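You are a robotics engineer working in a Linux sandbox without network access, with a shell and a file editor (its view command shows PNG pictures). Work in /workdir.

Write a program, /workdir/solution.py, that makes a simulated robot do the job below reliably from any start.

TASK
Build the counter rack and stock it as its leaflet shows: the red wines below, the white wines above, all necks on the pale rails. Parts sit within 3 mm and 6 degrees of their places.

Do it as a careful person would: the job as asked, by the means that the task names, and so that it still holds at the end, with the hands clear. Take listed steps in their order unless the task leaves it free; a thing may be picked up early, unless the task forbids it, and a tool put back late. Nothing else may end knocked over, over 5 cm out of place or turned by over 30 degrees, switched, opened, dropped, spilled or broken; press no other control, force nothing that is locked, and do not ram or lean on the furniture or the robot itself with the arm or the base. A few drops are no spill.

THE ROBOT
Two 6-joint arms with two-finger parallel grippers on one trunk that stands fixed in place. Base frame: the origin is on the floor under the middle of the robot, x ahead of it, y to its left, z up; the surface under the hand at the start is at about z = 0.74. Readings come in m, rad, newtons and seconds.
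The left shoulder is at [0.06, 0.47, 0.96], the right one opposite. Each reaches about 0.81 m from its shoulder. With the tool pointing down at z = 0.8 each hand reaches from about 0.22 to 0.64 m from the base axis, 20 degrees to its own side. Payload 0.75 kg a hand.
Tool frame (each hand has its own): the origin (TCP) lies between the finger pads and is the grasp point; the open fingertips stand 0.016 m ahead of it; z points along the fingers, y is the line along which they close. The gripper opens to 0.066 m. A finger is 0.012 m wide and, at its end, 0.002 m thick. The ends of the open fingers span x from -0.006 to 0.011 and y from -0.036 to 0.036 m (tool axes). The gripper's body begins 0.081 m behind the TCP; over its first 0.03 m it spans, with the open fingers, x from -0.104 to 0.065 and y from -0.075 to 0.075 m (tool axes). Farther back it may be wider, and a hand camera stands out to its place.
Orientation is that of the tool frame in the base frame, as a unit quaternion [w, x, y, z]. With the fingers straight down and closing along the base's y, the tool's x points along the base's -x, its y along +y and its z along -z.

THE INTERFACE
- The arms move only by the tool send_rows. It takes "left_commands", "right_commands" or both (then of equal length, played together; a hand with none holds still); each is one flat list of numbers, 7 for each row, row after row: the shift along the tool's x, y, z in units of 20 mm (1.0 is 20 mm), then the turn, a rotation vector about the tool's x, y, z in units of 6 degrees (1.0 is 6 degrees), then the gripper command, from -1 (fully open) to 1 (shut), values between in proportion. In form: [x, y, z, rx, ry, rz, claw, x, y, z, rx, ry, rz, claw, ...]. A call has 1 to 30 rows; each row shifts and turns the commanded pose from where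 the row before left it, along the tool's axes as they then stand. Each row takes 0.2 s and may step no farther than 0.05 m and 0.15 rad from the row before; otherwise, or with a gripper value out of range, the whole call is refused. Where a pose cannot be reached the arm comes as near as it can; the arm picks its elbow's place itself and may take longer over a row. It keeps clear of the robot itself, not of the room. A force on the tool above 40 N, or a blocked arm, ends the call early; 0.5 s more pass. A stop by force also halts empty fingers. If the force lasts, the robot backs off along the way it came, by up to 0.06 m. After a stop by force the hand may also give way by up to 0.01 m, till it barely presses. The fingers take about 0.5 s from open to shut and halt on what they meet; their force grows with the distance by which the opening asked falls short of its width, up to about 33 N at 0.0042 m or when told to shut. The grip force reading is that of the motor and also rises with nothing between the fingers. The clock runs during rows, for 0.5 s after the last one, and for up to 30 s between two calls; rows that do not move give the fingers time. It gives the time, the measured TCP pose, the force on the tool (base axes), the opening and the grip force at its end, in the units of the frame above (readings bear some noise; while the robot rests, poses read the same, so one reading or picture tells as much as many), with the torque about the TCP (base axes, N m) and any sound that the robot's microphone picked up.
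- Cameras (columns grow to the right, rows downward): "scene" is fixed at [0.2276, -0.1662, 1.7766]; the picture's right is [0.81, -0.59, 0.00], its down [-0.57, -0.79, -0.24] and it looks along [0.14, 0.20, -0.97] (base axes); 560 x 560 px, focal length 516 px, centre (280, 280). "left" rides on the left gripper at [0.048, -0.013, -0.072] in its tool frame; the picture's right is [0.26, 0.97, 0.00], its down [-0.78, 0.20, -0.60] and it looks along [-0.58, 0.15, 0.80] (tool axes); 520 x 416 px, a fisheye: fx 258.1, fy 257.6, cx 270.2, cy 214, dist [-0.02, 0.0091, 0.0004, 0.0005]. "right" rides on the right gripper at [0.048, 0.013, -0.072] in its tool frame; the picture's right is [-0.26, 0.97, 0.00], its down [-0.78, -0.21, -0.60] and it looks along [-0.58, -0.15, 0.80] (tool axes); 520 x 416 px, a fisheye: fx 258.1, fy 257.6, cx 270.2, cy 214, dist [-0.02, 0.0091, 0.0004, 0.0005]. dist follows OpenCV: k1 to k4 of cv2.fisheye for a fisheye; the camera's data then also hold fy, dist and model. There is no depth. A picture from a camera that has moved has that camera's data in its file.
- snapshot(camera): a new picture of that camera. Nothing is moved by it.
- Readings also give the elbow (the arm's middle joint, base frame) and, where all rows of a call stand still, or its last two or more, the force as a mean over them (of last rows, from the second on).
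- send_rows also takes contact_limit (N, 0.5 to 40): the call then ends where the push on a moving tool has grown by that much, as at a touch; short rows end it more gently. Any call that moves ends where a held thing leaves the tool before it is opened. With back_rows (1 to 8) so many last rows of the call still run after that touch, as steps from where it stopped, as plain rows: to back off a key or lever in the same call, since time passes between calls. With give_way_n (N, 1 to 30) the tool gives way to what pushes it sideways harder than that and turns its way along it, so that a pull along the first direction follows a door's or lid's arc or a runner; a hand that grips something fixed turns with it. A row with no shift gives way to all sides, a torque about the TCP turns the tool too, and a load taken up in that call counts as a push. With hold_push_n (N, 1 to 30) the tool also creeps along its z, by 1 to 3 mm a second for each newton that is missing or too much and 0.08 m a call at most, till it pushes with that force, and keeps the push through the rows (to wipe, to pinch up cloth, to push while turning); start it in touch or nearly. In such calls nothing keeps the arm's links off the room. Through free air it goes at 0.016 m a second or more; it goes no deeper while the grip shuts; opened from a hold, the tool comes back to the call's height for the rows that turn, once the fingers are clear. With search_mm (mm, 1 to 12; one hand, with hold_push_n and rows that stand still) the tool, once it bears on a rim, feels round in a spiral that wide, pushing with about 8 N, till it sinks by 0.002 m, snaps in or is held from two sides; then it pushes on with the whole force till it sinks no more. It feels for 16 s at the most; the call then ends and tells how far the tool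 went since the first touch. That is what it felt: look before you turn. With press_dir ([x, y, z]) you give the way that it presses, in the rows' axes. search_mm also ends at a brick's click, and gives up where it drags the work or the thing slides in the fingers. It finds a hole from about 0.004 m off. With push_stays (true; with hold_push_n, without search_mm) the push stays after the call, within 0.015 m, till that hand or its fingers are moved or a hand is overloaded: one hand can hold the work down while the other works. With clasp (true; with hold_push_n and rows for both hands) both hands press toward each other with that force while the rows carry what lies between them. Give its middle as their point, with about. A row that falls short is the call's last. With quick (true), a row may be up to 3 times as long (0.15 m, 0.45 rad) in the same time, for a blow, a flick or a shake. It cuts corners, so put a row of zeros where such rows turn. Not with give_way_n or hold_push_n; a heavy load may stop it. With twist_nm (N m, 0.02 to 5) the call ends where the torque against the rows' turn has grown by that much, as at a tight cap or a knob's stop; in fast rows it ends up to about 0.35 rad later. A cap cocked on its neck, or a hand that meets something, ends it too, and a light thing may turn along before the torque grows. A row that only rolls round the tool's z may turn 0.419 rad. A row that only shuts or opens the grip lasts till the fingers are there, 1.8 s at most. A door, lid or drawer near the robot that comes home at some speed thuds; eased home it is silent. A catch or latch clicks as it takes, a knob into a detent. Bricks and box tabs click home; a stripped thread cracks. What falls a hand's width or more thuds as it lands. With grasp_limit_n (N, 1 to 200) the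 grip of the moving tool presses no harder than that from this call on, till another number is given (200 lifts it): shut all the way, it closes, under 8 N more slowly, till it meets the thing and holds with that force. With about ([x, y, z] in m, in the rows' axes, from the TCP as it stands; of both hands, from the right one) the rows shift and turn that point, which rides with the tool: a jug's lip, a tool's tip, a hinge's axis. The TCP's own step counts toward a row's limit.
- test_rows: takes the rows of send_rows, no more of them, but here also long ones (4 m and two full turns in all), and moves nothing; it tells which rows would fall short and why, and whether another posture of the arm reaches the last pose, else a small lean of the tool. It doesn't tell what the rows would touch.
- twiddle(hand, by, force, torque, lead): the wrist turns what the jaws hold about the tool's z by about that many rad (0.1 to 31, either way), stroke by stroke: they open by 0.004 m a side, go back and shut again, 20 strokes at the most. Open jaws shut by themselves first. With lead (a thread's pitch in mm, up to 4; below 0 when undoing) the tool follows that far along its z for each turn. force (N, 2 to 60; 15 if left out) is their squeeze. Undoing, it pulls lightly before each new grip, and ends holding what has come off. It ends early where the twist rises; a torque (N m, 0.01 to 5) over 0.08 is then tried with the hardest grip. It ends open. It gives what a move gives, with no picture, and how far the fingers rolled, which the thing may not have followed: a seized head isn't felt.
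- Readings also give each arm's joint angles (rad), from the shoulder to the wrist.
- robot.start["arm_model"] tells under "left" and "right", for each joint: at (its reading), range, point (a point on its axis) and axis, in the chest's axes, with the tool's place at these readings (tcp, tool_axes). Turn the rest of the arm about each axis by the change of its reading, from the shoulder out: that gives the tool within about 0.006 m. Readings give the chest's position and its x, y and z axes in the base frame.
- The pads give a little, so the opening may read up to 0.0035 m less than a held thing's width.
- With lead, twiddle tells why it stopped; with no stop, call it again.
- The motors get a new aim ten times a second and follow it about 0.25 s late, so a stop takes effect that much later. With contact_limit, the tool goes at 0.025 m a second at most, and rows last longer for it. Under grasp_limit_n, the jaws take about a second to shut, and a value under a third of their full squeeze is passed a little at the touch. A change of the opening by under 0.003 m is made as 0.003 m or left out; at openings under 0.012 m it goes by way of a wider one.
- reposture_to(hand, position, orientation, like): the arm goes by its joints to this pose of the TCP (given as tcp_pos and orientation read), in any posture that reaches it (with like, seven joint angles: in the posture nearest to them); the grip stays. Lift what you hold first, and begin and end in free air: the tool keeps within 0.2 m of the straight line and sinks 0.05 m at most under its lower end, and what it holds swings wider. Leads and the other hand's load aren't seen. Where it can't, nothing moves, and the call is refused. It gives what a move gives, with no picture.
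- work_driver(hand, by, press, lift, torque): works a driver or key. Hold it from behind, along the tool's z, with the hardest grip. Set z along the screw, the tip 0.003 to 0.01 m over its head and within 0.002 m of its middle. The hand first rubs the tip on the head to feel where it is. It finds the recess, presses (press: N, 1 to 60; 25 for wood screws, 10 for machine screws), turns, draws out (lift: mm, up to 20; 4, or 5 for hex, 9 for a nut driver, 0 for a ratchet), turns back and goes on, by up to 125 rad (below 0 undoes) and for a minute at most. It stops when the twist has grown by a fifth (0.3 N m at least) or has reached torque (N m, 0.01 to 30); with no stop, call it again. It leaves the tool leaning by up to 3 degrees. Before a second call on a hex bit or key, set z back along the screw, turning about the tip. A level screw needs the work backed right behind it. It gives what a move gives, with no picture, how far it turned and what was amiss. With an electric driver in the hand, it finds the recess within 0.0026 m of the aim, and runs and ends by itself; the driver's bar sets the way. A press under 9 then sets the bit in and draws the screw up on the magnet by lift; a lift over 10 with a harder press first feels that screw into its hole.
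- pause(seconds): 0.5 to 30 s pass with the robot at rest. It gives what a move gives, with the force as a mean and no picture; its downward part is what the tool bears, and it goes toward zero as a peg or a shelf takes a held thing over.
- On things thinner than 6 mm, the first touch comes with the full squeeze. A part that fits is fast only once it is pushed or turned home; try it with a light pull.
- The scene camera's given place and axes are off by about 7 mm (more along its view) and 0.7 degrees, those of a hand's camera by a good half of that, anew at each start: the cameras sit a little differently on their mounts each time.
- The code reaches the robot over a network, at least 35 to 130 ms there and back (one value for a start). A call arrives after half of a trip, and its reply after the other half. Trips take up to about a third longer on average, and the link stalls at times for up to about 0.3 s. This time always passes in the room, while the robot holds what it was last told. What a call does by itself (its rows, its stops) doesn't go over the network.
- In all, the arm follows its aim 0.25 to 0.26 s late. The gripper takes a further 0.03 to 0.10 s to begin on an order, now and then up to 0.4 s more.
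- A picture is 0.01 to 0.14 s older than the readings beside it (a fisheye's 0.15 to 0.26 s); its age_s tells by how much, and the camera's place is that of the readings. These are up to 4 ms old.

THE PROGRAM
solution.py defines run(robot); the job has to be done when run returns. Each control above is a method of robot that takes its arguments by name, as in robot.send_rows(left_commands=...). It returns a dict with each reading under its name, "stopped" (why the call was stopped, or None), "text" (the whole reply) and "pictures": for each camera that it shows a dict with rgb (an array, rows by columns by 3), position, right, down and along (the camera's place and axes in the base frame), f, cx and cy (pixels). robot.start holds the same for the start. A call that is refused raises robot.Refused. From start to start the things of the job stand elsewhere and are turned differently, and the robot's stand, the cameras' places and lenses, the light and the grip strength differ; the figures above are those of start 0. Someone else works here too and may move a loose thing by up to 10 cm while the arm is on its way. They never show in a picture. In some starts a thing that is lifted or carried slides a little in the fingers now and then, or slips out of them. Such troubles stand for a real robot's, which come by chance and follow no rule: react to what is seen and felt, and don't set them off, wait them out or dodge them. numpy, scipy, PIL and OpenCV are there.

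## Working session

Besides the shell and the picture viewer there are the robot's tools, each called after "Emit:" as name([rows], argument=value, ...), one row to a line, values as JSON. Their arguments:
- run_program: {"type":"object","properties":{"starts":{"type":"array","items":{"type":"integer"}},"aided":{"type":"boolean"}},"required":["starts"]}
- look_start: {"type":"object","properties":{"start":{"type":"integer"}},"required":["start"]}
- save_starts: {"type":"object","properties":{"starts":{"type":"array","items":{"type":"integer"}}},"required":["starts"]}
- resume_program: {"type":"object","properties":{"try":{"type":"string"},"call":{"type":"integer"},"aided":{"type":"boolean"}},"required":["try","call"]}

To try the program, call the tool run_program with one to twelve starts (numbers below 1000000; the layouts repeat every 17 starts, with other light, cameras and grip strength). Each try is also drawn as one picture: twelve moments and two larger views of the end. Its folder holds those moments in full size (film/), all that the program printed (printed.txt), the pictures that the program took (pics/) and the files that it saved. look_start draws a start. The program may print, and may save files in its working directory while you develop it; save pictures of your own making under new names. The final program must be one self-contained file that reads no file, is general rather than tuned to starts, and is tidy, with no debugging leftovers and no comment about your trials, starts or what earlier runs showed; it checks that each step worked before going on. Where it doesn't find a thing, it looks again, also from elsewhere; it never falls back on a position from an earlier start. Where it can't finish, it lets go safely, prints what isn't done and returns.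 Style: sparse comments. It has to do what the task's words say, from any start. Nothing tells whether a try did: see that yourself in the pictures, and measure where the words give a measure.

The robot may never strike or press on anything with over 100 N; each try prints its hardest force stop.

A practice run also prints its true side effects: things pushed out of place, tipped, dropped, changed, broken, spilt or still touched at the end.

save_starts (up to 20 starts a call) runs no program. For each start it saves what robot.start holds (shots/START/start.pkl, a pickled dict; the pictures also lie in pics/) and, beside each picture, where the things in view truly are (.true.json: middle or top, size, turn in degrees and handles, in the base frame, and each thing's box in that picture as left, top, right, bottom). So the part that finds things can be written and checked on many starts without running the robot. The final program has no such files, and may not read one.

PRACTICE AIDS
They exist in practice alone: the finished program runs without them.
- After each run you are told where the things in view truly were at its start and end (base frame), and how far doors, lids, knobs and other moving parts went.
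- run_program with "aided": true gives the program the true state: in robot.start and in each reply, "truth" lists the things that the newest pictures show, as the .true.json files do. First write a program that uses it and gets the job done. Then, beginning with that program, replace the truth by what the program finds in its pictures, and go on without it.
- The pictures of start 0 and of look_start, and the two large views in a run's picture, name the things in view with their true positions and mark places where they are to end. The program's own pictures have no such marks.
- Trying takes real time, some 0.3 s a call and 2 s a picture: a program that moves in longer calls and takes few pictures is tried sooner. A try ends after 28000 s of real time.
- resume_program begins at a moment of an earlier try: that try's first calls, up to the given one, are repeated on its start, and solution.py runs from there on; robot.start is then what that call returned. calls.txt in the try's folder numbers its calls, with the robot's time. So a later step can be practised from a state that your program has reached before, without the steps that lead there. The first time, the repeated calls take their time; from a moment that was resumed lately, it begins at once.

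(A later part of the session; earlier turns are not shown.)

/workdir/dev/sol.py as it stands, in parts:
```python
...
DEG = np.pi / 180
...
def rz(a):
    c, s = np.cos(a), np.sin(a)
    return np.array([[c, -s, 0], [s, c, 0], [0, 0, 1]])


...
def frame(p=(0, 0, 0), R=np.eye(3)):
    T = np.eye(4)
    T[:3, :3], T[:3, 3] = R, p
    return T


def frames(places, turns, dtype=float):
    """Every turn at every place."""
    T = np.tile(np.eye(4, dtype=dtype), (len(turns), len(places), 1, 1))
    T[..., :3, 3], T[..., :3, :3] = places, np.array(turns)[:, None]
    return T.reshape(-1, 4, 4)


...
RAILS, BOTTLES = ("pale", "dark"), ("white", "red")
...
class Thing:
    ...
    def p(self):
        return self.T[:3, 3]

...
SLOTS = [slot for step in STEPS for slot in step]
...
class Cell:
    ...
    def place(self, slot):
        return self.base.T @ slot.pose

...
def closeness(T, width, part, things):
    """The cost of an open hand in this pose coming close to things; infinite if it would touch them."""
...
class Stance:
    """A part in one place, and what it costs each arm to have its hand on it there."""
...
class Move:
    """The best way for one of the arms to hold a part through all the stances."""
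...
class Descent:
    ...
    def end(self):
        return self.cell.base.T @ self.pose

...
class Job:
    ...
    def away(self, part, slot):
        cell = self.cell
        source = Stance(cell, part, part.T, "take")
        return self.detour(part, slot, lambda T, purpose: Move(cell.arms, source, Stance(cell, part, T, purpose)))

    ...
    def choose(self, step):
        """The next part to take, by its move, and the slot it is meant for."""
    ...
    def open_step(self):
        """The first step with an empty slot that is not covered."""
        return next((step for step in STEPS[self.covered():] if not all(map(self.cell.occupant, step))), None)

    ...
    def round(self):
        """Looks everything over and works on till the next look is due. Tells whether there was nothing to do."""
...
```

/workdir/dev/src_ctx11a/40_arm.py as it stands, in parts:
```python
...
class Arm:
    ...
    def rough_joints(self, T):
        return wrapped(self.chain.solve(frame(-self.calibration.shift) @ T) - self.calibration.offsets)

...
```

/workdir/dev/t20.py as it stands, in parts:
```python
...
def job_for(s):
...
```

View /workdir/runs/047_start312/film.png

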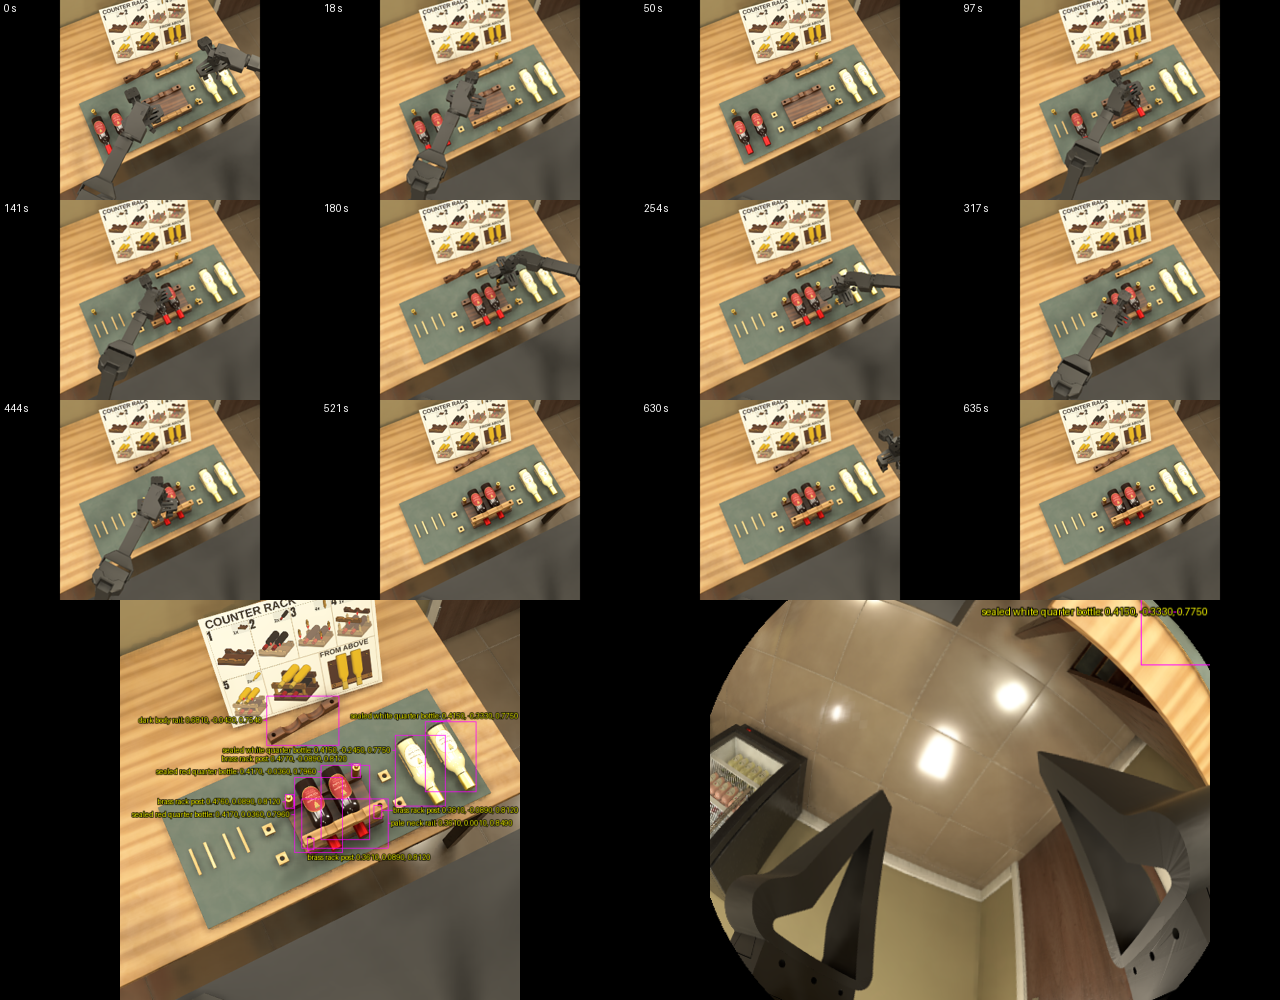

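```bash
cd /workdir; cp solution.py dev/final_047.py; cp -r dev/src dev/src_047; cat dev/src/60_plan.py; ls runs/047_start312; ls runs/047_start312/pics | wc -l; cat dev/harness.py
```

```text
# ---------------------------------------------------------------- choosing how to take and set down

HOVER = 55 * MM
BOTTLE_BALANCE = -18 * MM
EASY, HARD, CRAMPED = 5, 14, 20  # costs of a move


class Grips:
    """Ways to hold a part: the tool's frames in the part's frame, with their widths and costs."""

    def __init__(self, rows):
        self.frames, self.widths, self.costs = (np.array(column) for column in zip(*rows))


def pinch(point, closing, approach, depth):
    """The tool's frame with the point between the pads, by the depth ahead of the TCP."""
    x = np.cross(closing, approach)
    return frame(point - depth * approach - PAD_X * x, np.c_[x, closing, approach])


def post_grips():
    for tilt, z in itertools.product(range(-90, 91, 6), (5, 17)):
        blind = np.exp(-((tilt - 31) / 14) ** 2)
        yield (pinch(z * MM * EZ, EY, ry(tilt * DEG) @ -EZ, (12 if abs(tilt) > 40 else 8) * MM), 2 * POST_R,
               min(((tilt + 9) / 28) ** 2, 3) + blind + (z > 5))
    # A post that lies against something is taken by a pin, or with the very tips.
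    for tilt, (z, depth, width) in itertools.product((-102, -90, -78, 78, 90, 102),
                                                     ((0, 15, 13), (15, 15, 13), (29, 13, 8))):
        yield pinch(z * MM * EZ, EY, ry(tilt * DEG) @ -EZ, depth * MM), width * MM, 8


def bottle_grips():
    for tilt, roll in itertools.product(range(-48, 49, 6), range(-36, 37, 4)):
        R = rz(roll * DEG) @ ry(tilt * DEG)
        yield (pinch(BOTTLE_BALANCE * EZ, R @ -EY, R @ EX, (4 if abs(roll) < 22 else 7.5) * MM), 2 * BOTTLE_R,
               (tilt / 35) ** 2 + (roll / 20) ** 2)
    # So is a bottle that lies against another one.
    for tilt, roll in itertools.product((-12, 0, 12, 24), (-44, -40, -36, 36, 40, 44)):
        R = rz(roll * DEG) @ ry(tilt * DEG)
        yield pinch(BOTTLE_BALANCE * EZ, R @ -EY, R @ EX, 11 * MM), 45 * MM, 8


def rail_grips():
    # The higher points are for a rail that lies against the board's edge.
    points = grid([0], [0, -74, 74, -90, 90], [2, 10])
    for face, point, tilt, side in itertools.product(range(4), points, range(-54, 55, 9), (1, -1)):
        R = ry(face * np.pi / 2) @ rx(tilt * DEG)
        yield (pinch(ry(face * np.pi / 2) @ point * MM, R @ EX * side, R @ -EZ, 9 * MM),
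               2 * RAIL_HALF[2 * (face % 2)], (tilt / 35) ** 2 + (point[1] / 60) ** 2 + 12 * (point[2] > 2))


GRIPS = {"post": Grips(post_grips())}
GRIPS.update(dict.fromkeys(BOTTLES, Grips(bottle_grips())))
GRIPS.update(dict.fromkeys(RAILS, Grips(rail_grips())))
HULL = hand_points(0.04)[cv2.convexHull(hand_points(0.04)[:, [0, 2]].astype(np.float32), returnPoints=False)[:, 0]]


def opening_for(width):
    return min(width + 13 * MM, FULL_WIDTH - 2 * MM)


def way_out(T):
    """The direction nearest to straight up in which open fingers leave a part."""
    return unit(EZ - T[2, 1] * T[:3, 1])


def alike(kind, purpose):
    """Turns of a part that serve as well to take, seat, lay down or hand over, with their costs."""
    if kind == "post":
        return [(rz(a * DEG) @ rx(end), 0) for a in range(0, 360, 8) for end in (0, np.pi)]
    if kind in BOTTLES:
        return [(rz(a * DEG), 7 * (abs(a) > 5) + abs(a) / 4)
                for a in ((0,) if purpose == "take" else range(-28, 29, 4))]
    if purpose in ("take", "lay"):
        return [(ry(a * DEG), (a / 12) ** 2) for a in range(-28, 29, 7)]
    return [(np.eye(3), 0)] + [(rz(np.pi), 0)] * (purpose == "seat")


def closeness(T, width, part, things):
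    """The cost of an open hand in this pose coming close to things; infinite if it would touch them."""
    P = apply(T, hand_points(opening_for(width)))
    body = np.arange(len(P)) >= 2 * len(FINGER_POINTS)
    around, below = clearance(P + np.array([0, 0.4, 0.8])[:, None, None] * HOVER * way_out(T), things)
    room = np.array([(around[:, ~body].min() - 2.5 * MM) / 0.004, (below[:, ~body].min() + 1 * MM) / 0.0035,
                     (min(around[:, body].min(), below[:, body].min(), part.distance(P[body]).min()) - 6 * MM) / 0.008])
    return 3 * np.exp(-room).sum() + CRAMPED * (room[0] < 0) if (room > (-0.6, 0, 0)).all() else np.inf


class Stance:
    """A part in one place, and what it costs each arm to have its hand on it there."""

    def __init__(self, cell, part, T, purpose, grips=None, things=None):
        self.part, self.T = part, T
        self.grips = grips or GRIPS[part.kind]
        self.things = things or cell.things(part)
        turns, costs = zip(*alike(part.kind, purpose))
        self.variants = T @ frames([np.zeros(3)], turns)
        if purpose == "lay":
            skin = part.shape.skin
            self.variants[:, 2, 3] += (skin @ T[2, :3]).min() - (skin @ self.variants[:, 2, :3].T).min(0)
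        self.tools = self.variants[:, None] @ self.grips.frames
        # Fingers that come at a slant to a rail have to open wider.
        slants = np.abs(np.array(turns)[:, :1, 2]) * (part.kind in RAILS and purpose == "take")
        self.spans = self.grips.widths + 2 * RAIL_HALF[0] * slants
        heights = self.tools[..., 2, :3] @ HULL.T + self.tools[..., 2, 3:]
        fair = (self.tools[..., 2, 2] < -0.35) & (heights.min(-1) > TABLE_Z)
        extra = np.array(costs)[:, None] + sum(4 * np.exp(-(((self.tools - failed) * (2, 2, 2, 15)) ** 2).sum((2, 3)))
                                               for failed in cell.shunned)
        self.checked = np.zeros(fair.shape, bool)
        self.costs = {}
        for arm in cell.arms:
            self.costs[arm] = np.full(fair.shape, np.inf)
            if fair.any():
                self.costs[arm][fair] = arm.strain(self.tools[fair], part.kind in BOTTLES)
            self.costs[arm] += extra

    def check(self, k, n):
        cost = closeness(self.tools[k, n], self.spans[k, n], Thing(self.part.kind, self.T), self.things)
        self.checked[k, n] = True
        for costs in self.costs.values():
            costs[k, n] += cost


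def best_grip(arm, stances):
    """The cheapest grip that serves the arm in all the stances: its cost, its number and the variant in each."""
    for _ in range(900):
        total = stances[0].grips.costs + sum(stance.costs[arm].min(0) for stance in stances)
        n = total.argmin()
        variants = [stance.costs[arm][:, n].argmin() for stance in stances]
        unchecked = [(stance, k) for stance, k in zip(stances, variants) if not stance.checked[k, n]]
        if total[n] == np.inf or not unchecked:
            return total[n], n, variants
        unchecked[0][0].check(unchecked[0][1], n)
    return np.inf, n, variants


class Move:
    """The best way for one of the arms to hold a part through all the stances."""

    def __init__(self, arms, *stances):
        (self.cost, n, variants), self.arm = min(((best_grip(arm, stances), arm) for arm in arms),
                                                 key=lambda option: option[0][0])
        first, last = stances[0], stances[-1]
        self.part, self.grip, self.width = first.part, first.grips.frames[n], first.grips.widths[n]
        self.approach, self.span = inv(first.T) @ first.tools[variants[0], n], first.spans[variants[0], n]
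        self.stop, self.end = last.T, last.variants[variants[-1]]


def free_places(cell, part, things, aloft, count):
    """Poses clear of the things: on the board or in its holders, or else aloft between the arms."""
    rng = np.random.default_rng(cell.surveys)
    R = LYING if part.kind not in RAILS else np.eye(3) if abs(part.axis[2]) > 0.7 else levelled(part)
    poses = [cell.board.T @ frame(at + PIN_END * EZ) for at in BLOCKS if part.kind == "post"]
    poses = [T for T in poses if clearance(apply(T, part.shape.skin), things)[0].min() > 20 * MM]
    for x, y, z, yaw, roll in rng.uniform(-1, 1, (3000, 5)):
        T = frame(cell.board.p + BOARD_HALF * (x, y, 0) - (part.shape.skin @ R[2]).min() * EZ, rz(np.pi * yaw) @ R)
        if aloft:
            T = frame((0.36 + 0.08 * x, 0.12 * y, 0.92 + 0.04 * z), rz(np.pi * yaw) @ ry(np.pi * roll / 2))
        P = apply(T, part.shape.skin[::3])
        around, below = clearance(P + 2 * MM * EZ, things)
        on_board = (np.abs(local(cell.board.T, P)[:, :2]) < BOARD_HALF[:2] - 5 * MM).all()
        useful = aloft or on_board and norm(T[:3, 3] - part.p) > 40 * MM
        if useful and around.min() > 22 * MM and below.min() > 1.5 * MM:
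            poses.append(T)
            if len(poses) >= count:
                break
    return poses
calls.txt
film
film.png
pics
printed.txt
solution.py
342


# ======== DEV HARNESS ========
import pickle as _pickle, time as _time, traceback as _tb
_LOG, _OUT = [], []
_state = {"truth": None, "t": 0.0}
def _say(*a):
    _OUT.append("%6.1f " % _state["t"] + " ".join(str(x) for x in a))
def _f(v, k=1000, n=1):
    return "[" + " ".join("%.*f" % (n, x * k) for x in np.ravel(v)) + "]"
class _Robot:
    def __init__(self, robot):
        self._r, self.start, self.Refused = robot, robot.start, robot.Refused
        self.calls = 0
        if not all(c in self.start.get("pictures", {}) for c in ("left", "right")):
            shots = {c: robot.snapshot(camera=c) for c in ("left", "right")}
            self.start = {**robot.start, **shots["right"], "pictures": {c: r["pictures"][c] for c, r in shots.items()}}
    def __getattr__(self, name):
        f = getattr(self._r, name)
        def call(**kw):
            if _state["t"] > 3500: raise RuntimeError("too long")
            r = f(**kw); self.calls += 1
            _state["t"] = r.get("t", _state["t"]); _state["reply"] = r; _state["calls"] = self.calls
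            if name == "snapshot":
                _state["truth"] = r.get("truth"); _state["pic"] = r["pictures"][kw["camera"]]
            if r.get("stopped"): _say("STOPPED", r["stopped"])
            for line in str(r.get("text", "")).splitlines():
                if "sound" in line.lower() or "heard" in line.lower(): _say("TEXT", line)
            return r
        return call
def _wrap(cls, name, after=None, before=None):
    f = getattr(cls, name)
    def g(self, *a, **k):
        pre = before(self, *a, **k) if before else None
        r = f(self, *a, **k)
        if after: after(self, r, pre, *a, **k)
        return r
    setattr(cls, name, g)
def _snap_after(self, view, pre, camera):
    view.pic, view.truth, view.call = _state["pic"], _state["truth"], _state["calls"]
def _reg_before(self, arm, view, q, travel, *a, **k):
    return arm.calibration.predict(q, arm.load, travel)[0], {t: t.T for t in self.things(arm.held)}, arm.hold, _time.process_time()
def _reg_after(self, marks, pre, arm, view, q, travel, focus=None, doubt=None):
    tool = view.T @ inv(arm.mount)
    things = self.things(arm.held) + [arm.held] * bool(arm.held)
    _LOG.append(dict(pic=view.pic, T=view.T, truth=view.truth, things=[(t.kind, t.T) for t in things], tool=tool, width=arm.width, q=q, arm=arm.name, held=bool(arm.held), predicted=pre[0], before=[(t.kind, T) for t, T in pre[1].items()], hold0=pre[2], mount=arm.mount, marks=marks and [marks[t] for t in things], focus=things.index(focus) if focus in things else None))
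    if marks is None:
        return _say("look", len(_LOG) - 1, "FAILED")
    d = twist(pre[0], tool)
    s = "look %d c%d %s %.1fs d%s%s board %.2f base %.2f/%d" % (len(_LOG) - 1, view.call, arm.name[0], _time.process_time() - pre[3], _f(d[:3]), _f(d[3:], 1 / DEG), marks[self.board][0], *marks[self.base])
    if focus is not None and focus is not arm.held:
        s += " focus %.2f/%d moved%s" % (*marks[focus], _f(focus.p - pre[1][focus][:3, 3]))
    if arm.held:
        d = twist(pre[2], arm.hold)
        s += " held %.2f/%d slid%s%s" % (*marks[arm.held], _f(d[:3]), _f(d[3:], 1 / DEG))
    who = arm.held or focus
    tr = view.truth["things"] if isinstance(view.truth, dict) else view.truth
    if who is not None and tr:
        c = lambda t: np.array(t["centre"])
        b = [t for t in tr if "base" in t["name"]]
        if b: _state["off"] = c(b[0]) - 0.02 * EZ - self.base.p
        if "off" in _state:
            near = min(tr, key=lambda t: norm(c(t) - who.p - _state["off"]))
            s += " err%s tilt %s" % (_f(who.p + _state["off"] - c(near)), near["tilt"])
    _say(s)
def _follow_after(self, r, pre, path, **k):
    reply = _state["reply"]
    _LOG2.append(dict(arm=self.name, aim=self.aim.copy(), q=self.q.copy(), goal=path[-1], before=pre[0], slack=pre[1], load=self.load, held=self.held and self.held.kind, force=reply[self.name + "_force"], free=k.get("free", True), n=len(path)))
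    d = twist(self.chain.pose(path[-1]), self.chain.pose(self.q))
    _say("   follow", len(path), "miss", _f(d[:3]), _f(self.q - path[-1], n=0), "F", _f(reply[self.name + "_force"], 1, 0), "w %.1f" % (self.width * 1000))
_LOG2 = []
_wrap(Cell, "snapshot", _snap_after)
_wrap(Cell, "register", _reg_after, _reg_before)
_wrap(Arm, "follow", _follow_after, lambda self, *a, **k: (self.q.copy(), None))
_wrap(Arm, "grip", lambda self, r, pre, o, **k: _say("grip %.1f -> %.1f" % (o * 1000, self.width * 1000)))
_wrap(Arm, "settle", lambda self, r, pre, T, *a, **k: _say("  settled", _f(apply(self.T, PAD) - apply(T, PAD))))
_wrap(Descent, "look", lambda self, r, pre, *a: _say("  OFF", _f(self.off), "miss %.1f" % self.miss, "turn %.1f" % (off_place(self.part, self.end)[1] / DEG), "aside", _f(self.aside[:2])))
_wrap(Descent, "step", None, lambda self, h, p=0: _say("  STEP %.1f push %.1f" % (h * 1000, p)))
_wrap(Descent, "line_up", None, lambda self, h: _say("  LINE UP"))
_wrap(Descent, "sink", lambda self, r, pre, g: _say("  RESTED lean", _f(self.lean[:2])) or _say("  SUNK %.1f" % (self.height * 1000)), lambda self, h: _say("  SINK"))
_wrap(Search, "relocate", lambda self, r, pre, t: _say("RELOCATED", _f(t.p - pre)), lambda self, t: t.p.copy())
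_wrap(Search, "in_rack", lambda self, r, pre, t: r > 0.25 and _say("in rack", t.kind, "%.2f" % r))
_wrap(Cell, "survey", lambda self, r, pre: _say("SURVEY", len(self.parts), " ".join(t.kind[:2] + _f(t.p, n=0) for t in self.parts)))
_wrap(Job, "take", None, lambda self, m, giver=None: _say("TAKE", m.part.kind, m.arm.name, "cost %.1f" % m.cost, _f(m.part.p, 1, 3), "->", _f(m.end[:3, 3], 1, 3), "grip", _f(m.grip[:3, 3], n=0), "tool z", _f((m.part.T @ m.approach)[:3, 2], 1, 2), "x", _f((m.part.T @ m.approach)[:3, 0], 1, 2), "giver" * bool(giver)))
_wrap(Job, "put", None, lambda self, m, slot=None: _say("PUT", "slot" if slot else "aside", "cost %.1f" % m.cost, _f(m.end[:3, 3], 1, 3), "tool z", _f((m.end @ m.grip)[:3, 2], 1, 2)))
def _judge_before(self, part, *a):
    near = min([s for s in SLOTS if s.kind == part.kind], key=lambda s: norm(self.cell.place(s)[:3, 3] - part.p))
    return off_place(part, self.cell.place(near))
_wrap(Job, "judge", lambda self, r, pre, part, *a: norm(pre[0]) < 0.03 and _say("JUDGE", part.kind, _f(pre[0]), "%.1f deg" % (pre[1] / DEG), "seated" if part.seat else "NOT SEATED"), _judge_before)
_wrap(Job, "free_hands", None, lambda self: _say("FREE HANDS"))
_init = Trouble.__init__
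def _trouble(self, *a):
    _say("TROUBLE", *a); _init(self, *a)
Trouble.__init__ = _trouble
_run = run
def run(robot):
    t0 = _time.time()
    try:
        _run(_Robot(robot))
    except Exception:
        _say(_tb.format_exc()); print(_tb.format_exc()[-300:])
    print("sim %.0f s, real %.0f s, looks %d, troubles %d" % (_state["t"], _time.time() - t0, len(_LOG), sum("TROUBLE" in l for l in _OUT)))
    open("trace.txt", "w").write("\n".join(_OUT) + "\n")
    [_pickle.dump(_LOG[i:i + 50], open("log%02d.pkl" % (i // 50), "wb")) for i in range(0, len(_LOG), 50)]; _pickle.dump(_LOG2, open("moves.pkl", "wb"))
```

```bash
cd /workdir/dev; cat t20.py; grep -n "def strain" -A32 src/40_arm.py; grep -n "def solve" -A40 src/40_arm.py; grep -n "def within_reach" -A14 src/40_arm.py; sed -n 1,60p src/20_shapes.py | grep -n "RAIL\|BOARD\|TABLE"
```

```text
from util import *
class Rb:
    def __init__(s,st): s.start=st
def job_for(s):
    st=pickle.load(open(f'/workdir/shots/{s}/start.pkl','rb'))
    j=Job(Rb(st));c=j.cell
    tt=[Thing(*r) for r in pickle.load(open(f'/workdir/dev/lay/layout{s}.pkl','rb'))]
    M=frame([t for t in true_things(truth(s)) if t.kind=='board'][0].p)@inv(tt[0].T)
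    for t in tt: t.T=M@t.T
    c.board,c.base,c.leaflet=tt[:3];c.parts=tt[3:]
    for t in c.parts:
        if t.kind in BOTTLES: t.T=frame(t.p,rz(np.pi)@LYING)
        c.tidy(t)
    return j
if __name__=='__main__':
  for s in map(int,sys.argv[1:]):
    j=job_for(s);c=j.cell;t0=time.time();out=[]
    try:
      for _ in range(16):
        step=j.open_step()
        if not step: break
        m,slot=j.choose(step);part=m.part;part.seat=None;T0=part.T
        tag=''
        if slot and norm(m.end[:3,3]-c.place(slot)[:3,3])<1e-3: part.seat=slot;c.tidy(part);part.T=c.place(slot)
        elif m.end[2,3]<0.8: part.T=frame(m.end[:3,3],levelled(Thing(part.kind,m.end)));c.tidy(part);tag='LAY%s'%(part.p*1000).round()
        else: part.seat=slot;part.T=c.place(slot);tag='AIR'
        if part.kind in BOTTLES and abs(m.end[2,0]+1)>1e-3: tag+='ROLL%.0f'%np.degrees(np.arccos(-m.end[2,0]))
        el=min(m.arm.rough_joints(T)[2] for T in (T0@m.approach,m.end@m.grip))
        out.append(f"{part.kind[:2]}:{m.cost:.1f}{m.arm.name[0]}{tag}"+(f"(e{el:.2f})" if el<(1.15 if part.kind in BOTTLES else .85) else ""))
    except Trouble as e: out.append(str(e))
    print(s,'%.1fs'%(time.time()-t0),' '.join(out),flush=True)
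215:    def strain(self, T, load):
216-        """How awkward the poses are for the arm; infinite if out of reach.
217-
218-        With a load on a nearly straight arm, the joints' friction alone reads as an overload.
219-        """
220-        q = self.rough_joints(T)
221-        room = np.stack([(HIGH[1] - 0.02 - q[..., 1]) / 0.06, (q[..., 2] - 0.55 - 0.35 * load) / 0.14,
222-                         (2.6 - q[..., 2]) / 0.15, (q[..., 4] - 0.2) / 0.15, (2.1 - q[..., 4]) / 0.1,
223-                         (2.0 - np.abs(q[..., 3])) / 0.3, (2.9 - np.abs(q[..., 5])) / 0.1,
224-                         (1.7 - np.abs(q[..., 0])) / 0.1], -1)
225-        cost = 2 * np.exp(-np.maximum(room, 0)).sum(-1) + 0.1 * q[..., 3] ** 2 + 0.03 * q[..., 5] ** 2
226-        return np.where(room.min(-1) > 0, cost, np.inf)
227-
228-    def within_reach(self, T):
229-        """The pose, drawn toward the shoulder as far as need be."""
230-        inward = unit((self.chain.shoulder - T[:3, 3] + TOOL * T[:3, 2]) * (1, 1, 0))
231-        options = np.array([shifted(T, d * inward) for d in np.arange(0, 0.3, 0.01)])
232-        return options[(self.strain(options, self.load) + 0.15 * np.arange(30)).argmin()]
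233-
234-    def limbs(self, q):
235-        """Clouds of points whose hulls hold the turret, the upper arm, the forearm and the hand."""
236-        T, _, joints = self.chain.links(q + self.calibration.offsets)
237-        ball = 55 * MM * unit(grid(*[[-1.0, 0, 1]] * 3))
238-        ends = (joints[0] - 0.12 * EZ, joints[0], joints[2], joints[3])
239-        clouds = [np.vstack([a + ball, b + ball]) for a, b in zip(ends, ends[1:])] + [apply(T, hand_points(self.width))]
240-        return [P + self.calibration.shift for P in clouds]
241-
242-    def order(self, control, **arguments):
243-        try:
244-            reply = control(**arguments)
245-        except self.robot.Refused as refusal:
246-            raise Trouble("a move of the %s arm was refused: %s" % (self.name, refusal))
247-        self.read(reply)
41:    def solve(self, T):
42-        """Joint angles for one pose or many, elbow up; the arm points at what is out of reach."""
43-        w = T[..., :3, 3] - TOOL * T[..., :3, 2] - self.shoulder
44-        upper, crook = norm(UPPER_ARM), np.arctan2(UPPER_ARM[0], UPPER_ARM[2])
45-        bend = np.arccos(np.clip((norm(w) ** 2 - upper ** 2 - FOREARM ** 2) / (2 * upper * FOREARM), -1, 1))
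46-        waist = np.arctan2(w[..., 1], w[..., 0])
47-        lean = (np.arctan2(norm(w[..., :2]), w[..., 2]) - crook
48-                - np.arctan2(FOREARM * np.sin(bend), upper + FOREARM * np.cos(bend)))
49-        fore = Rotation.from_euler("ZY", np.stack([waist, lean + bend + crook], -1).reshape(-1, 2)).as_matrix()
50-        M = fore.reshape(*waist.shape, 3, 3).swapaxes(-1, -2) @ T[..., :3, :3]
51-        return np.stack([waist, lean, bend + crook, np.arctan2(M[..., 1, 2], M[..., 0, 2]),
52-                         np.arccos(np.clip(M[..., 2, 2], -1, 1)), np.arctan2(M[..., 2, 1], -M[..., 2, 0])], -1)
53-
54-
55-def wrapped(a):
56-    return (a + np.pi) % (2 * np.pi) - np.pi
57-
58-
59-class Calibration:
60-    """Learns from the hand's pictures where the tool truly is at given joint readings.
61-
62-    Joint offsets, sag and the placing of the arm are linear terms; a smooth field over the postures
63-    and the play of the last moves take up the rest.
64-    """
65-
66-    def __init__(self, chain):
67-        self.chain = chain
68-        self.offsets, self.shift = np.zeros(6), np.zeros(3)
69-        self.records = []
70-        self.rest = np.zeros(6)
71-
72-    def terms(self, q, load):
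73-        q = q + self.offsets
74-        T, J = self.chain.pose(q), self.chain.jacobian(q)
75-        sag = J[2] * [0, 0.02, 0.05, 0.05, 0.06, 0]
76-        return T, J, np.c_[J * OFFSET_SPREAD, np.eye(6, 3) * SHIFT_SPREAD, J * sag, J * sag * 0.6 * load,
77-                           spread(0.7, 0.3, T[:3, :3])]
78-
79-    def kernel(self, a, b):
80-        """Covariance of the pose errors of two lists of (readings, travel so far, jacobian, terms)."""
81-        (qa, ta, Ja, Fa), (qb, tb, Jb, Fb) = ([np.array(part) for part in zip(*side)] for side in (a, b))
228:    def within_reach(self, T):
229-        """The pose, drawn toward the shoulder as far as need be."""
230-        inward = unit((self.chain.shoulder - T[:3, 3] + TOOL * T[:3, 2]) * (1, 1, 0))
231-        options = np.array([shifted(T, d * inward) for d in np.arange(0, 0.3, 0.01)])
232-        return options[(self.strain(options, self.load) + 0.15 * np.arange(30)).argmin()]
233-
234-    def limbs(self, q):
235-        """Clouds of points whose hulls hold the turret, the upper arm, the forearm and the hand."""
236-        T, _, joints = self.chain.links(q + self.calibration.offsets)
237-        ball = 55 * MM * unit(grid(*[[-1.0, 0, 1]] * 3))
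238-        ends = (joints[0] - 0.12 * EZ, joints[0], joints[2], joints[3])
239-        clouds = [np.vstack([a + ball, b + ball]) for a, b in zip(ends, ends[1:])] + [apply(T, hand_points(self.width))]
240-        return [P + self.calibration.shift for P in clouds]
241-
242-    def order(self, control, **arguments):
4:RAIL_HALF = np.array([11, 104, 14]) * MM
5:RAIL_X = 57.5 * MM
15:BOARD_HALF = np.array([164.5, 384.8, 4.7]) * MM
18:TABLE_Z, BOARD_Z, BASE_X = 0.74, 0.75, -40 * MM
19:RAILS, BOTTLES = ("pale", "dark"), ("white", "red")
```

```bash
cd /workdir/dev; sed -n 1,24p src/40_arm.py; cat > t83.py <<'E'
from t20 import *
j=job_for(6);c=j.cell
part=[p for p in c.parts if p.kind=='dark'][0]
c.parts=[part]
print(c.board.p, c.leaflet.p, [a.chain.shoulder for a in c.arms])
def T_at(x,y,yaw): return frame((x,y,0.754),rz((yaw-90)*DEG))
def cost(x,y,yaw):
    part.T=T_at(x,y,yaw)
    s=Stance(c,part,part.T,'take',things=[c.base])
    return min((s.costs[a]+s.grips.costs).min() for a in c.arms)
for yaw in (60,75,90,97,120):
    row=[]
    for y in (-0.2,-0.15,-0.1,-0.043,0,0.05,0.1,0.15):
        xs=[x for x in np.arange(0.58,0.8,0.005) if cost(x,y,yaw)<np.inf]
        row.append('%.3f'%max(xs+[0]))
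    print(yaw,row)
part.T=T_at(0.681,-0.043,97)
s=Stance(c,part,part.T,'take')
for a in c.arms:
    q=a.rough_joints(s.tools.reshape(-1,4,4)); k=np.argsort(-q[:,2])[:3]
    print(a.name,q[k].round(2), s.tools.reshape(-1,4,4)[k,:3,2].round(2), s.costs[a].reshape(-1)[k])
E
OMP_NUM_THREADS=1 python t83.py
```

```text
# ---------------------------------------------------------------- the arms

UPPER_ARM, FOREARM, TOOL = np.array([0.0595, 0, 0.3]), 0.3, 0.1998
LOW = np.array([-3.05, -1.81, 0.24, -3.05, -1.83, -3.05])
HIGH = np.array([3.05, 1.22, 3.1, 3.05, 2.19, 3.05])
DOWN = np.diag([-1.0, 1.0, -1.0])
OFFSET_SPREAD = np.array([0.03, 0.015, 0.02, 0.055, 0.025, 0.085])
SHIFT_SPREAD = np.array([16, 16, 5]) * MM


class Trouble(Exception):
    """A step did not work."""


class Chain:
    """An arm's nominal kinematics. Angles are signed alike for both arms."""

    def __init__(self, shoulder):
        self.shoulder = shoulder

    def links(self, q):
        turret = rz(q[0])
        upper = turret @ ry(q[1])
[0.459 0.    0.75 ] [ 0.7955 -0.0876  0.8744] [array([0.06  , 0.47  , 0.9601]), array([ 0.06  , -0.47  ,  0.9601])]
60 ['0.800', '0.795', '0.780', '0.755', '0.730', '0.700', '0.705', '0.730']
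75 ['0.795', '0.785', '0.760', '0.725', '0.710', '0.700', '0.725', '0.740']
90 ['0.780', '0.760', '0.750', '0.715', '0.700', '0.715', '0.745', '0.760']
97 ['0.765', '0.755', '0.735', '0.710', '0.695', '0.730', '0.750', '0.770']
120 ['0.760', '0.735', '0.705', '0.705', '0.730', '0.760', '0.780', '0.795']
left [[-0.64  1.23  1.02  2.89  0.39  1.55]
 [-0.59  1.24  1.02 -2.9   0.44 -2.03]
 [-0.65  1.23  1.02  2.86  0.39 -1.56]] [[ 0.82 -0.49 -0.29]
 [ 0.74 -0.62 -0.25]
 [ 0.82 -0.49 -0.29]] [inf inf inf]
right [[ 0.51  1.17  1.22 -3.03  0.59 -1.57]
 [ 0.5   1.12  1.22 -3.04  0.42 -1.53]
 [ 0.52  1.17  1.22 -3.01  0.59  1.55]] [[ 0.88  0.42 -0.23]
 [ 0.84  0.41 -0.34]
 [ 0.88  0.42 -0.23]] [inf inf inf]
```

```bash
cd /workdir/dev; cat > t84.py <<'E'
from t20 import *
j=job_for(6);c=j.cell
def setup(x,y,yaw,z=0.754):
    for p in c.parts: p.seat=None
    for slot in SLOTS:
        if slot.kind in('red','post','pale'):
            p=next(p for p in c.parts if p.kind==slot.kind and not p.seat);p.seat=slot;p.T=c.place(slot)
    part=[p for p in c.parts if p.kind=='dark'][0]
    part.T=frame((x,y,z),rz((yaw-90)*DEG))
    return part
if __name__=='__main__':
    part=setup(0.681,-0.043,97)
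    s=Stance(c,part,part.T,'take')
    for a in c.arms:
        tot=s.costs[a]+s.grips.costs
        idx=np.dstack(np.unravel_index(np.argsort(tot.ravel()),tot.shape))[0]
        print(a.name,np.isfinite(tot).sum())
        for k,n in idx[:14]:
            if tot[k,n]==np.inf: break
            T=s.tools[k,n]
            print('%.1f'%tot[k,n],k,(s.grips.frames[n][:3,3]*1000).round(),T[:3,2].round(2),T[:3,0].round(2),a.rough_joints(T).round(2),[(t.kind,round(closeness(T,s.spans[k,n],part,[t]),1)) for t in s.things if closeness(T,s.spans[k,n],part,[t])>3])
    print(Move(c.arms,s).cost)
    print(j.away(part,[sl for sl in SLOTS if sl.kind=='dark'][0])[0])
    try: m,sl=j.choose(j.open_step());print(m.cost,m.arm.name,m.end[:3,3])
    except Trouble as e: print(e)
E
OMP_NUM_THREADS=1 python t84.py
```

```text
left 0
right 5
11.0 8 [-11. -94.  -0.] [ 0.88  0.11 -0.47] [-0.12  0.99  0.  ] [ 0.61  1.16  1.01 -1.72  0.43 -2.74] [('board', inf), ('base', inf), ('leaflet', inf), ('red', inf), ('white', inf), ('white', inf), ('red', inf), ('pale', inf), ('post', inf), ('post', inf), ('post', inf), ('post', inf)]
11.3 8 [-11. -78.  -0.] [ 0.88  0.11 -0.47] [-0.12  0.99  0.  ] [ 0.63  1.19  0.95 -1.62  0.45 -2.83] [('board', inf), ('base', inf), ('leaflet', inf), ('red', inf), ('white', inf), ('white', inf), ('red', inf), ('pale', inf), ('post', inf), ('post', inf), ('post', inf), ('post', inf)]
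21.1 7 [-19. -78.  -0.] [ 0.93  0.11 -0.36] [-0.12  0.99  0.  ] [ 0.65  1.19  1.04 -2.    0.54 -2.45] [('board', inf), ('base', inf), ('leaflet', inf), ('red', inf), ('white', inf), ('white', inf), ('red', inf), ('pale', inf), ('post', inf), ('post', inf), ('post', inf), ('post', inf)]
22.2 8 [-19. -78.  -0.] [ 0.88  0.11 -0.47] [-0.12  0.99  0.  ] [ 0.64  1.16  1.01 -1.67  0.45 -2.77] [('board', inf), ('base', inf), ('leaflet', inf), ('red', inf), ('white', inf), ('white', inf), ('red', inf), ('pale', inf), ('post', inf), ('post', inf), ('post', inf), ('post', inf)]
22.5 8 [-19. -94.  -0.] [ 0.88  0.11 -0.47] [-0.12  0.99  0.  ] [ 0.61  1.13  1.07 -1.76  0.44 -2.69] [('board', inf), ('base', inf), ('leaflet', inf), ('red', inf), ('white', inf), ('white', inf), ('red', inf), ('pale', inf), ('post', inf), ('post', inf), ('post', inf), ('post', inf)]
inf
inf
a dark part is out of reach
```

```bash
cd /workdir/dev; cat > t85.py <<'E'
from t84 import *
def ok(x,y,yaw):
    part=setup(x,y,yaw)
    return Move(c.arms,Stance(c,part,part.T,'take',things=[c.base])).cost<np.inf
yaw=int(sys.argv[1]);row=[]
for y in (-0.2,-0.15,-0.1,-0.043,0,0.05,0.1,0.15):
    lo,hi=0.55,0.8
    for _ in range(6):
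        m=(lo+hi)/2
        if ok(m,y,yaw): lo=m
        else: hi=m
    row.append('%.3f'%lo)
print(yaw,row)
E
for a in 60 75 90 97 120; do OMP_NUM_THREADS=1 python t85.py $a & done; wait; grep -n "snapshot" ../runs/047_start312/calls.txt | awk -F'[ :]' '1' | sed -n '1,2p'; awk '$0 ~ /3[5-9][0-9]\.[0-9] s/' ../runs/047_start312/calls.txt | cut -c1-110 | tail -32
```

```text
75 ['0.773', '0.761', '0.749', '0.726', '0.706', '0.675', '0.675', '0.691']
97 ['0.722', '0.706', '0.691', '0.667', '0.687', '0.710', '0.726', '0.741']
90 ['0.738', '0.726', '0.710', '0.687', '0.667', '0.691', '0.710', '0.726']
60 ['0.796', '0.796', '0.780', '0.757', '0.730', '0.695', '0.652', '0.675']
120 ['0.706', '0.675', '0.652', '0.702', '0.730', '0.757', '0.780', '0.796']
1:1 0.1 s snapshot
2:2 0.2 s snapshot
240 354.4 s send_rows
241 359.6 s send_rows
242 359.7 s snapshot
243 362.5 s send_rows
244 362.6 s snapshot
245 365.0 s send_rows
246 365.1 s snapshot
247 368.1 s send_rows
248 368.2 s snapshot
249 372.9 s send_rows
250 373.0 s snapshot
251 380.9 s send_rows
252 381.0 s snapshot
253 383.3 s send_rows
254 384.8 s send_rows
255 384.9 s snapshot
256 386.4 s send_rows
257 387.9 s send_rows
258 390.4 s send_rows
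259 390.5 s snapshot
260 394.5 s send_rows
261 394.6 s snapshot
262 396.8 s send_rows
263 396.9 s snapshot
264 398.2 s send_rows
265 398.4 s snapshot
266 399.7 s send_rows
267 399.8 s snapshot
```

```bash
cd /workdir/dev; cat util.py | head -20; sed -n 1,121p src/10_geom.py | grep -n "def \|\"\"\"" ; grep -n "def hunt" -A36 src/30_vision.py; cat > t86.py <<'E'
from t84 import *
import sol
def alike2(kind,purpose,_a=sol.alike):
    r=_a(kind,purpose)
    if kind in RAILS and purpose=='take':
        r=r+[(rz(b*DEG)@R,cst+20+abs(b)) for R,cst in r for b in (-24,-12,12,24)]
    return r
sol.alike=alike2
def ok(x,y,yaw):
    part=setup(x,y,yaw)
    return Move(c.arms,Stance(c,part,part.T,'take',things=[c.base])).cost<np.inf
yaw=int(sys.argv[1]);row=[]
for y in (-0.15,-0.1,-0.043,0,0.05,0.1):
    lo,hi=0.62,0.8
    for _ in range(6):
        m=(lo+hi)/2
        if ok(m,y,yaw): lo=m
        else: hi=m
    row.append('%.3f'%lo)
print(yaw,row)
E
for a in 75 90 97 120; do OMP_NUM_THREADS=1 python t86.py $a & done; wait
```

```text
import sys,pickle,json,time,glob;sys.path.insert(0,'/workdir/dev')
import numpy as np,cv2
import sol
from sol import *
from sheet import sheet
np.set_printoptions(precision=4,suppress=True,linewidth=170)
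def truth(s):
    seen={}
    for c in ['scene','left','right']:
        for t in json.load(open(f'/workdir/shots/{s}/pics/000_{c}.true.json'))['things']: seen[(t['name'],tuple(t['centre']))]=t
    return list(seen.values())
def true_things(tr):
    out=[]
    for t in tr:
        n=t['name'];c=np.array(t['centre']);yaw=t['yaw']*DEG;tl=t['tilt']*DEG
        if 'post' in n: out.append(Thing('post',frame(c+(0.0005*EZ if not tl else 0),rz(yaw)@rx(-tl))))
        elif 'rail' in n: out.append(Thing(n[:4],frame(c,rz(yaw+np.pi/2)@ry(tl))))
        elif 'quarter' in n: out.append(Thing('red' if 'red' in n else 'white',frame(c+0.0005*EZ,ry(-np.pi/2))))
        elif 'base' in n: out.append(Thing('base',frame(c-0.02*EZ,rz(yaw+np.pi/2))))
        elif 'board' in n: out.append(Thing('board',frame(c-0.001*EZ,rz(yaw+np.pi/2))))
1:"""Builds the counter rack and stocks it: red wines, posts, upper rails, white wines."""
15:def rx(a):
20:def ry(a):
25:def rz(a):
30:def rot(vector):
34:def rotvec(R):
38:def norm(v):
42:def unit(v):
46:def angle(a, b):
50:def swing(a, b):
51:    """The least turn that takes direction a to direction b."""
55:def frame(p=(0, 0, 0), R=np.eye(3)):
61:def frames(places, turns, dtype=float):
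62:    """Every turn at every place."""
68:def grid(*axes):
72:def inv(T):
76:def apply(T, P):
77:    """Points of the frame T (or of each of several frames) in the room."""
81:def local(T, P):
85:def shifted(T, step):
89:def twisted(T, d, pivot=None):
90:    """T shifted by d[:3] and turned by d[3:] about the pivot (its own origin if none)."""
96:def twist(A, B):
97:    """The shift and turn that take frame A to frame B."""
101:def between(A, B, share):
105:def spread(shift_mm, turn_deg, R=np.eye(3)):
106:    """Square root of a pose covariance, given along the axes R."""
113:def levered(S, lever):
114:    """The spread of a pose that lies by the lever away from where S holds."""
118:def root(C):
218:def hunt(views, things, blockers, S, pivot, seed=0, samples=260):
219-    """The shift and turn of the things together, within the spread S, that best meets the pictures' edges."""
220-    outlines = [Outline(view, thing, view.visible(thing.edges(view.eye)[:, :3], list(things) + list(blockers)))
221-                for view in views for thing in things]
222-    P, uv, slope, normal, weight, sign = (np.concatenate([getattr(o, name) for o in outlines])
223-                                          for name in ("P", "uv", "slope", "normal", "weight", "sign"))
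224-    if weight.sum() < 5:
225-        return np.zeros(6)
226-    rng = np.random.default_rng(seed)
227-    odds = weight * (1 + 2 * np.abs(sign))
228-    some = rng.choice(len(P), samples, p=odds / odds.sum())
229-    source = np.repeat(np.arange(len(outlines)) // len(things), [len(o.P) for o in outlines])[some]
230-    J = (np.concatenate([slope, np.cross((P - pivot)[:, None], slope)], 2)[some] @ S).astype(np.float32)
231-    mean, width = np.zeros(6), np.eye(6)
232-    for count, keep in ((2500, 50), (1000, 35), (700, 30), (500, 25), (300, 20)):
233-        x = mean + rng.normal(size=(count, 6)) @ width.T
234-        scatter = np.sqrt(((J @ width) ** 2).sum((1, 2)).mean() / 2)
235-        blur = min((1.2, 2.0, 3.2, 5.0), key=lambda b: abs(b - 0.45 * scatter))
236-        places = uv[some] + (x.astype(np.float32) @ J.reshape(-1, 6).T).reshape(count, -1, 2)
237-        score = sum(evidence(views[i], places[:, source == i], normal[some][source == i], blur).sum(1)
238-                    for i in set(source))
239-        best = x[np.argsort(0.002 * (x * x).sum(1) - score / samples)[:keep]]
240-        share = np.linspace(1, 0.1, keep) ** 2
241-        mean = np.average(best, 0, share)
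242-        width = root(np.cov(best.T, aweights=share) + 0.05 * width @ width.T)
243-    return S @ best[:5].mean(0)
244-
245-
246-def felt_tone(red, green, blue):
247-    return 3 * np.clip(green - red - np.percentile(cv2.blur(green - red, (7, 7)), 97) + 0.1, -0.03, 0.07)
248-
249-
250-def paper_tone(red, green, blue):
251-    return blue
252-
253-
254-def find_sheet(views, tone, half, poses, filled=0.0):
75 ['0.797', '0.792', '0.763', '0.738', '0.713', '0.732']
120 ['0.732', '0.693', '0.713', '0.744', '0.775', '0.797']
97 ['0.766', '0.752', '0.730', '0.732', '0.761', '0.783']
90 ['0.783', '0.769', '0.747', '0.724', '0.749', '0.769']
```

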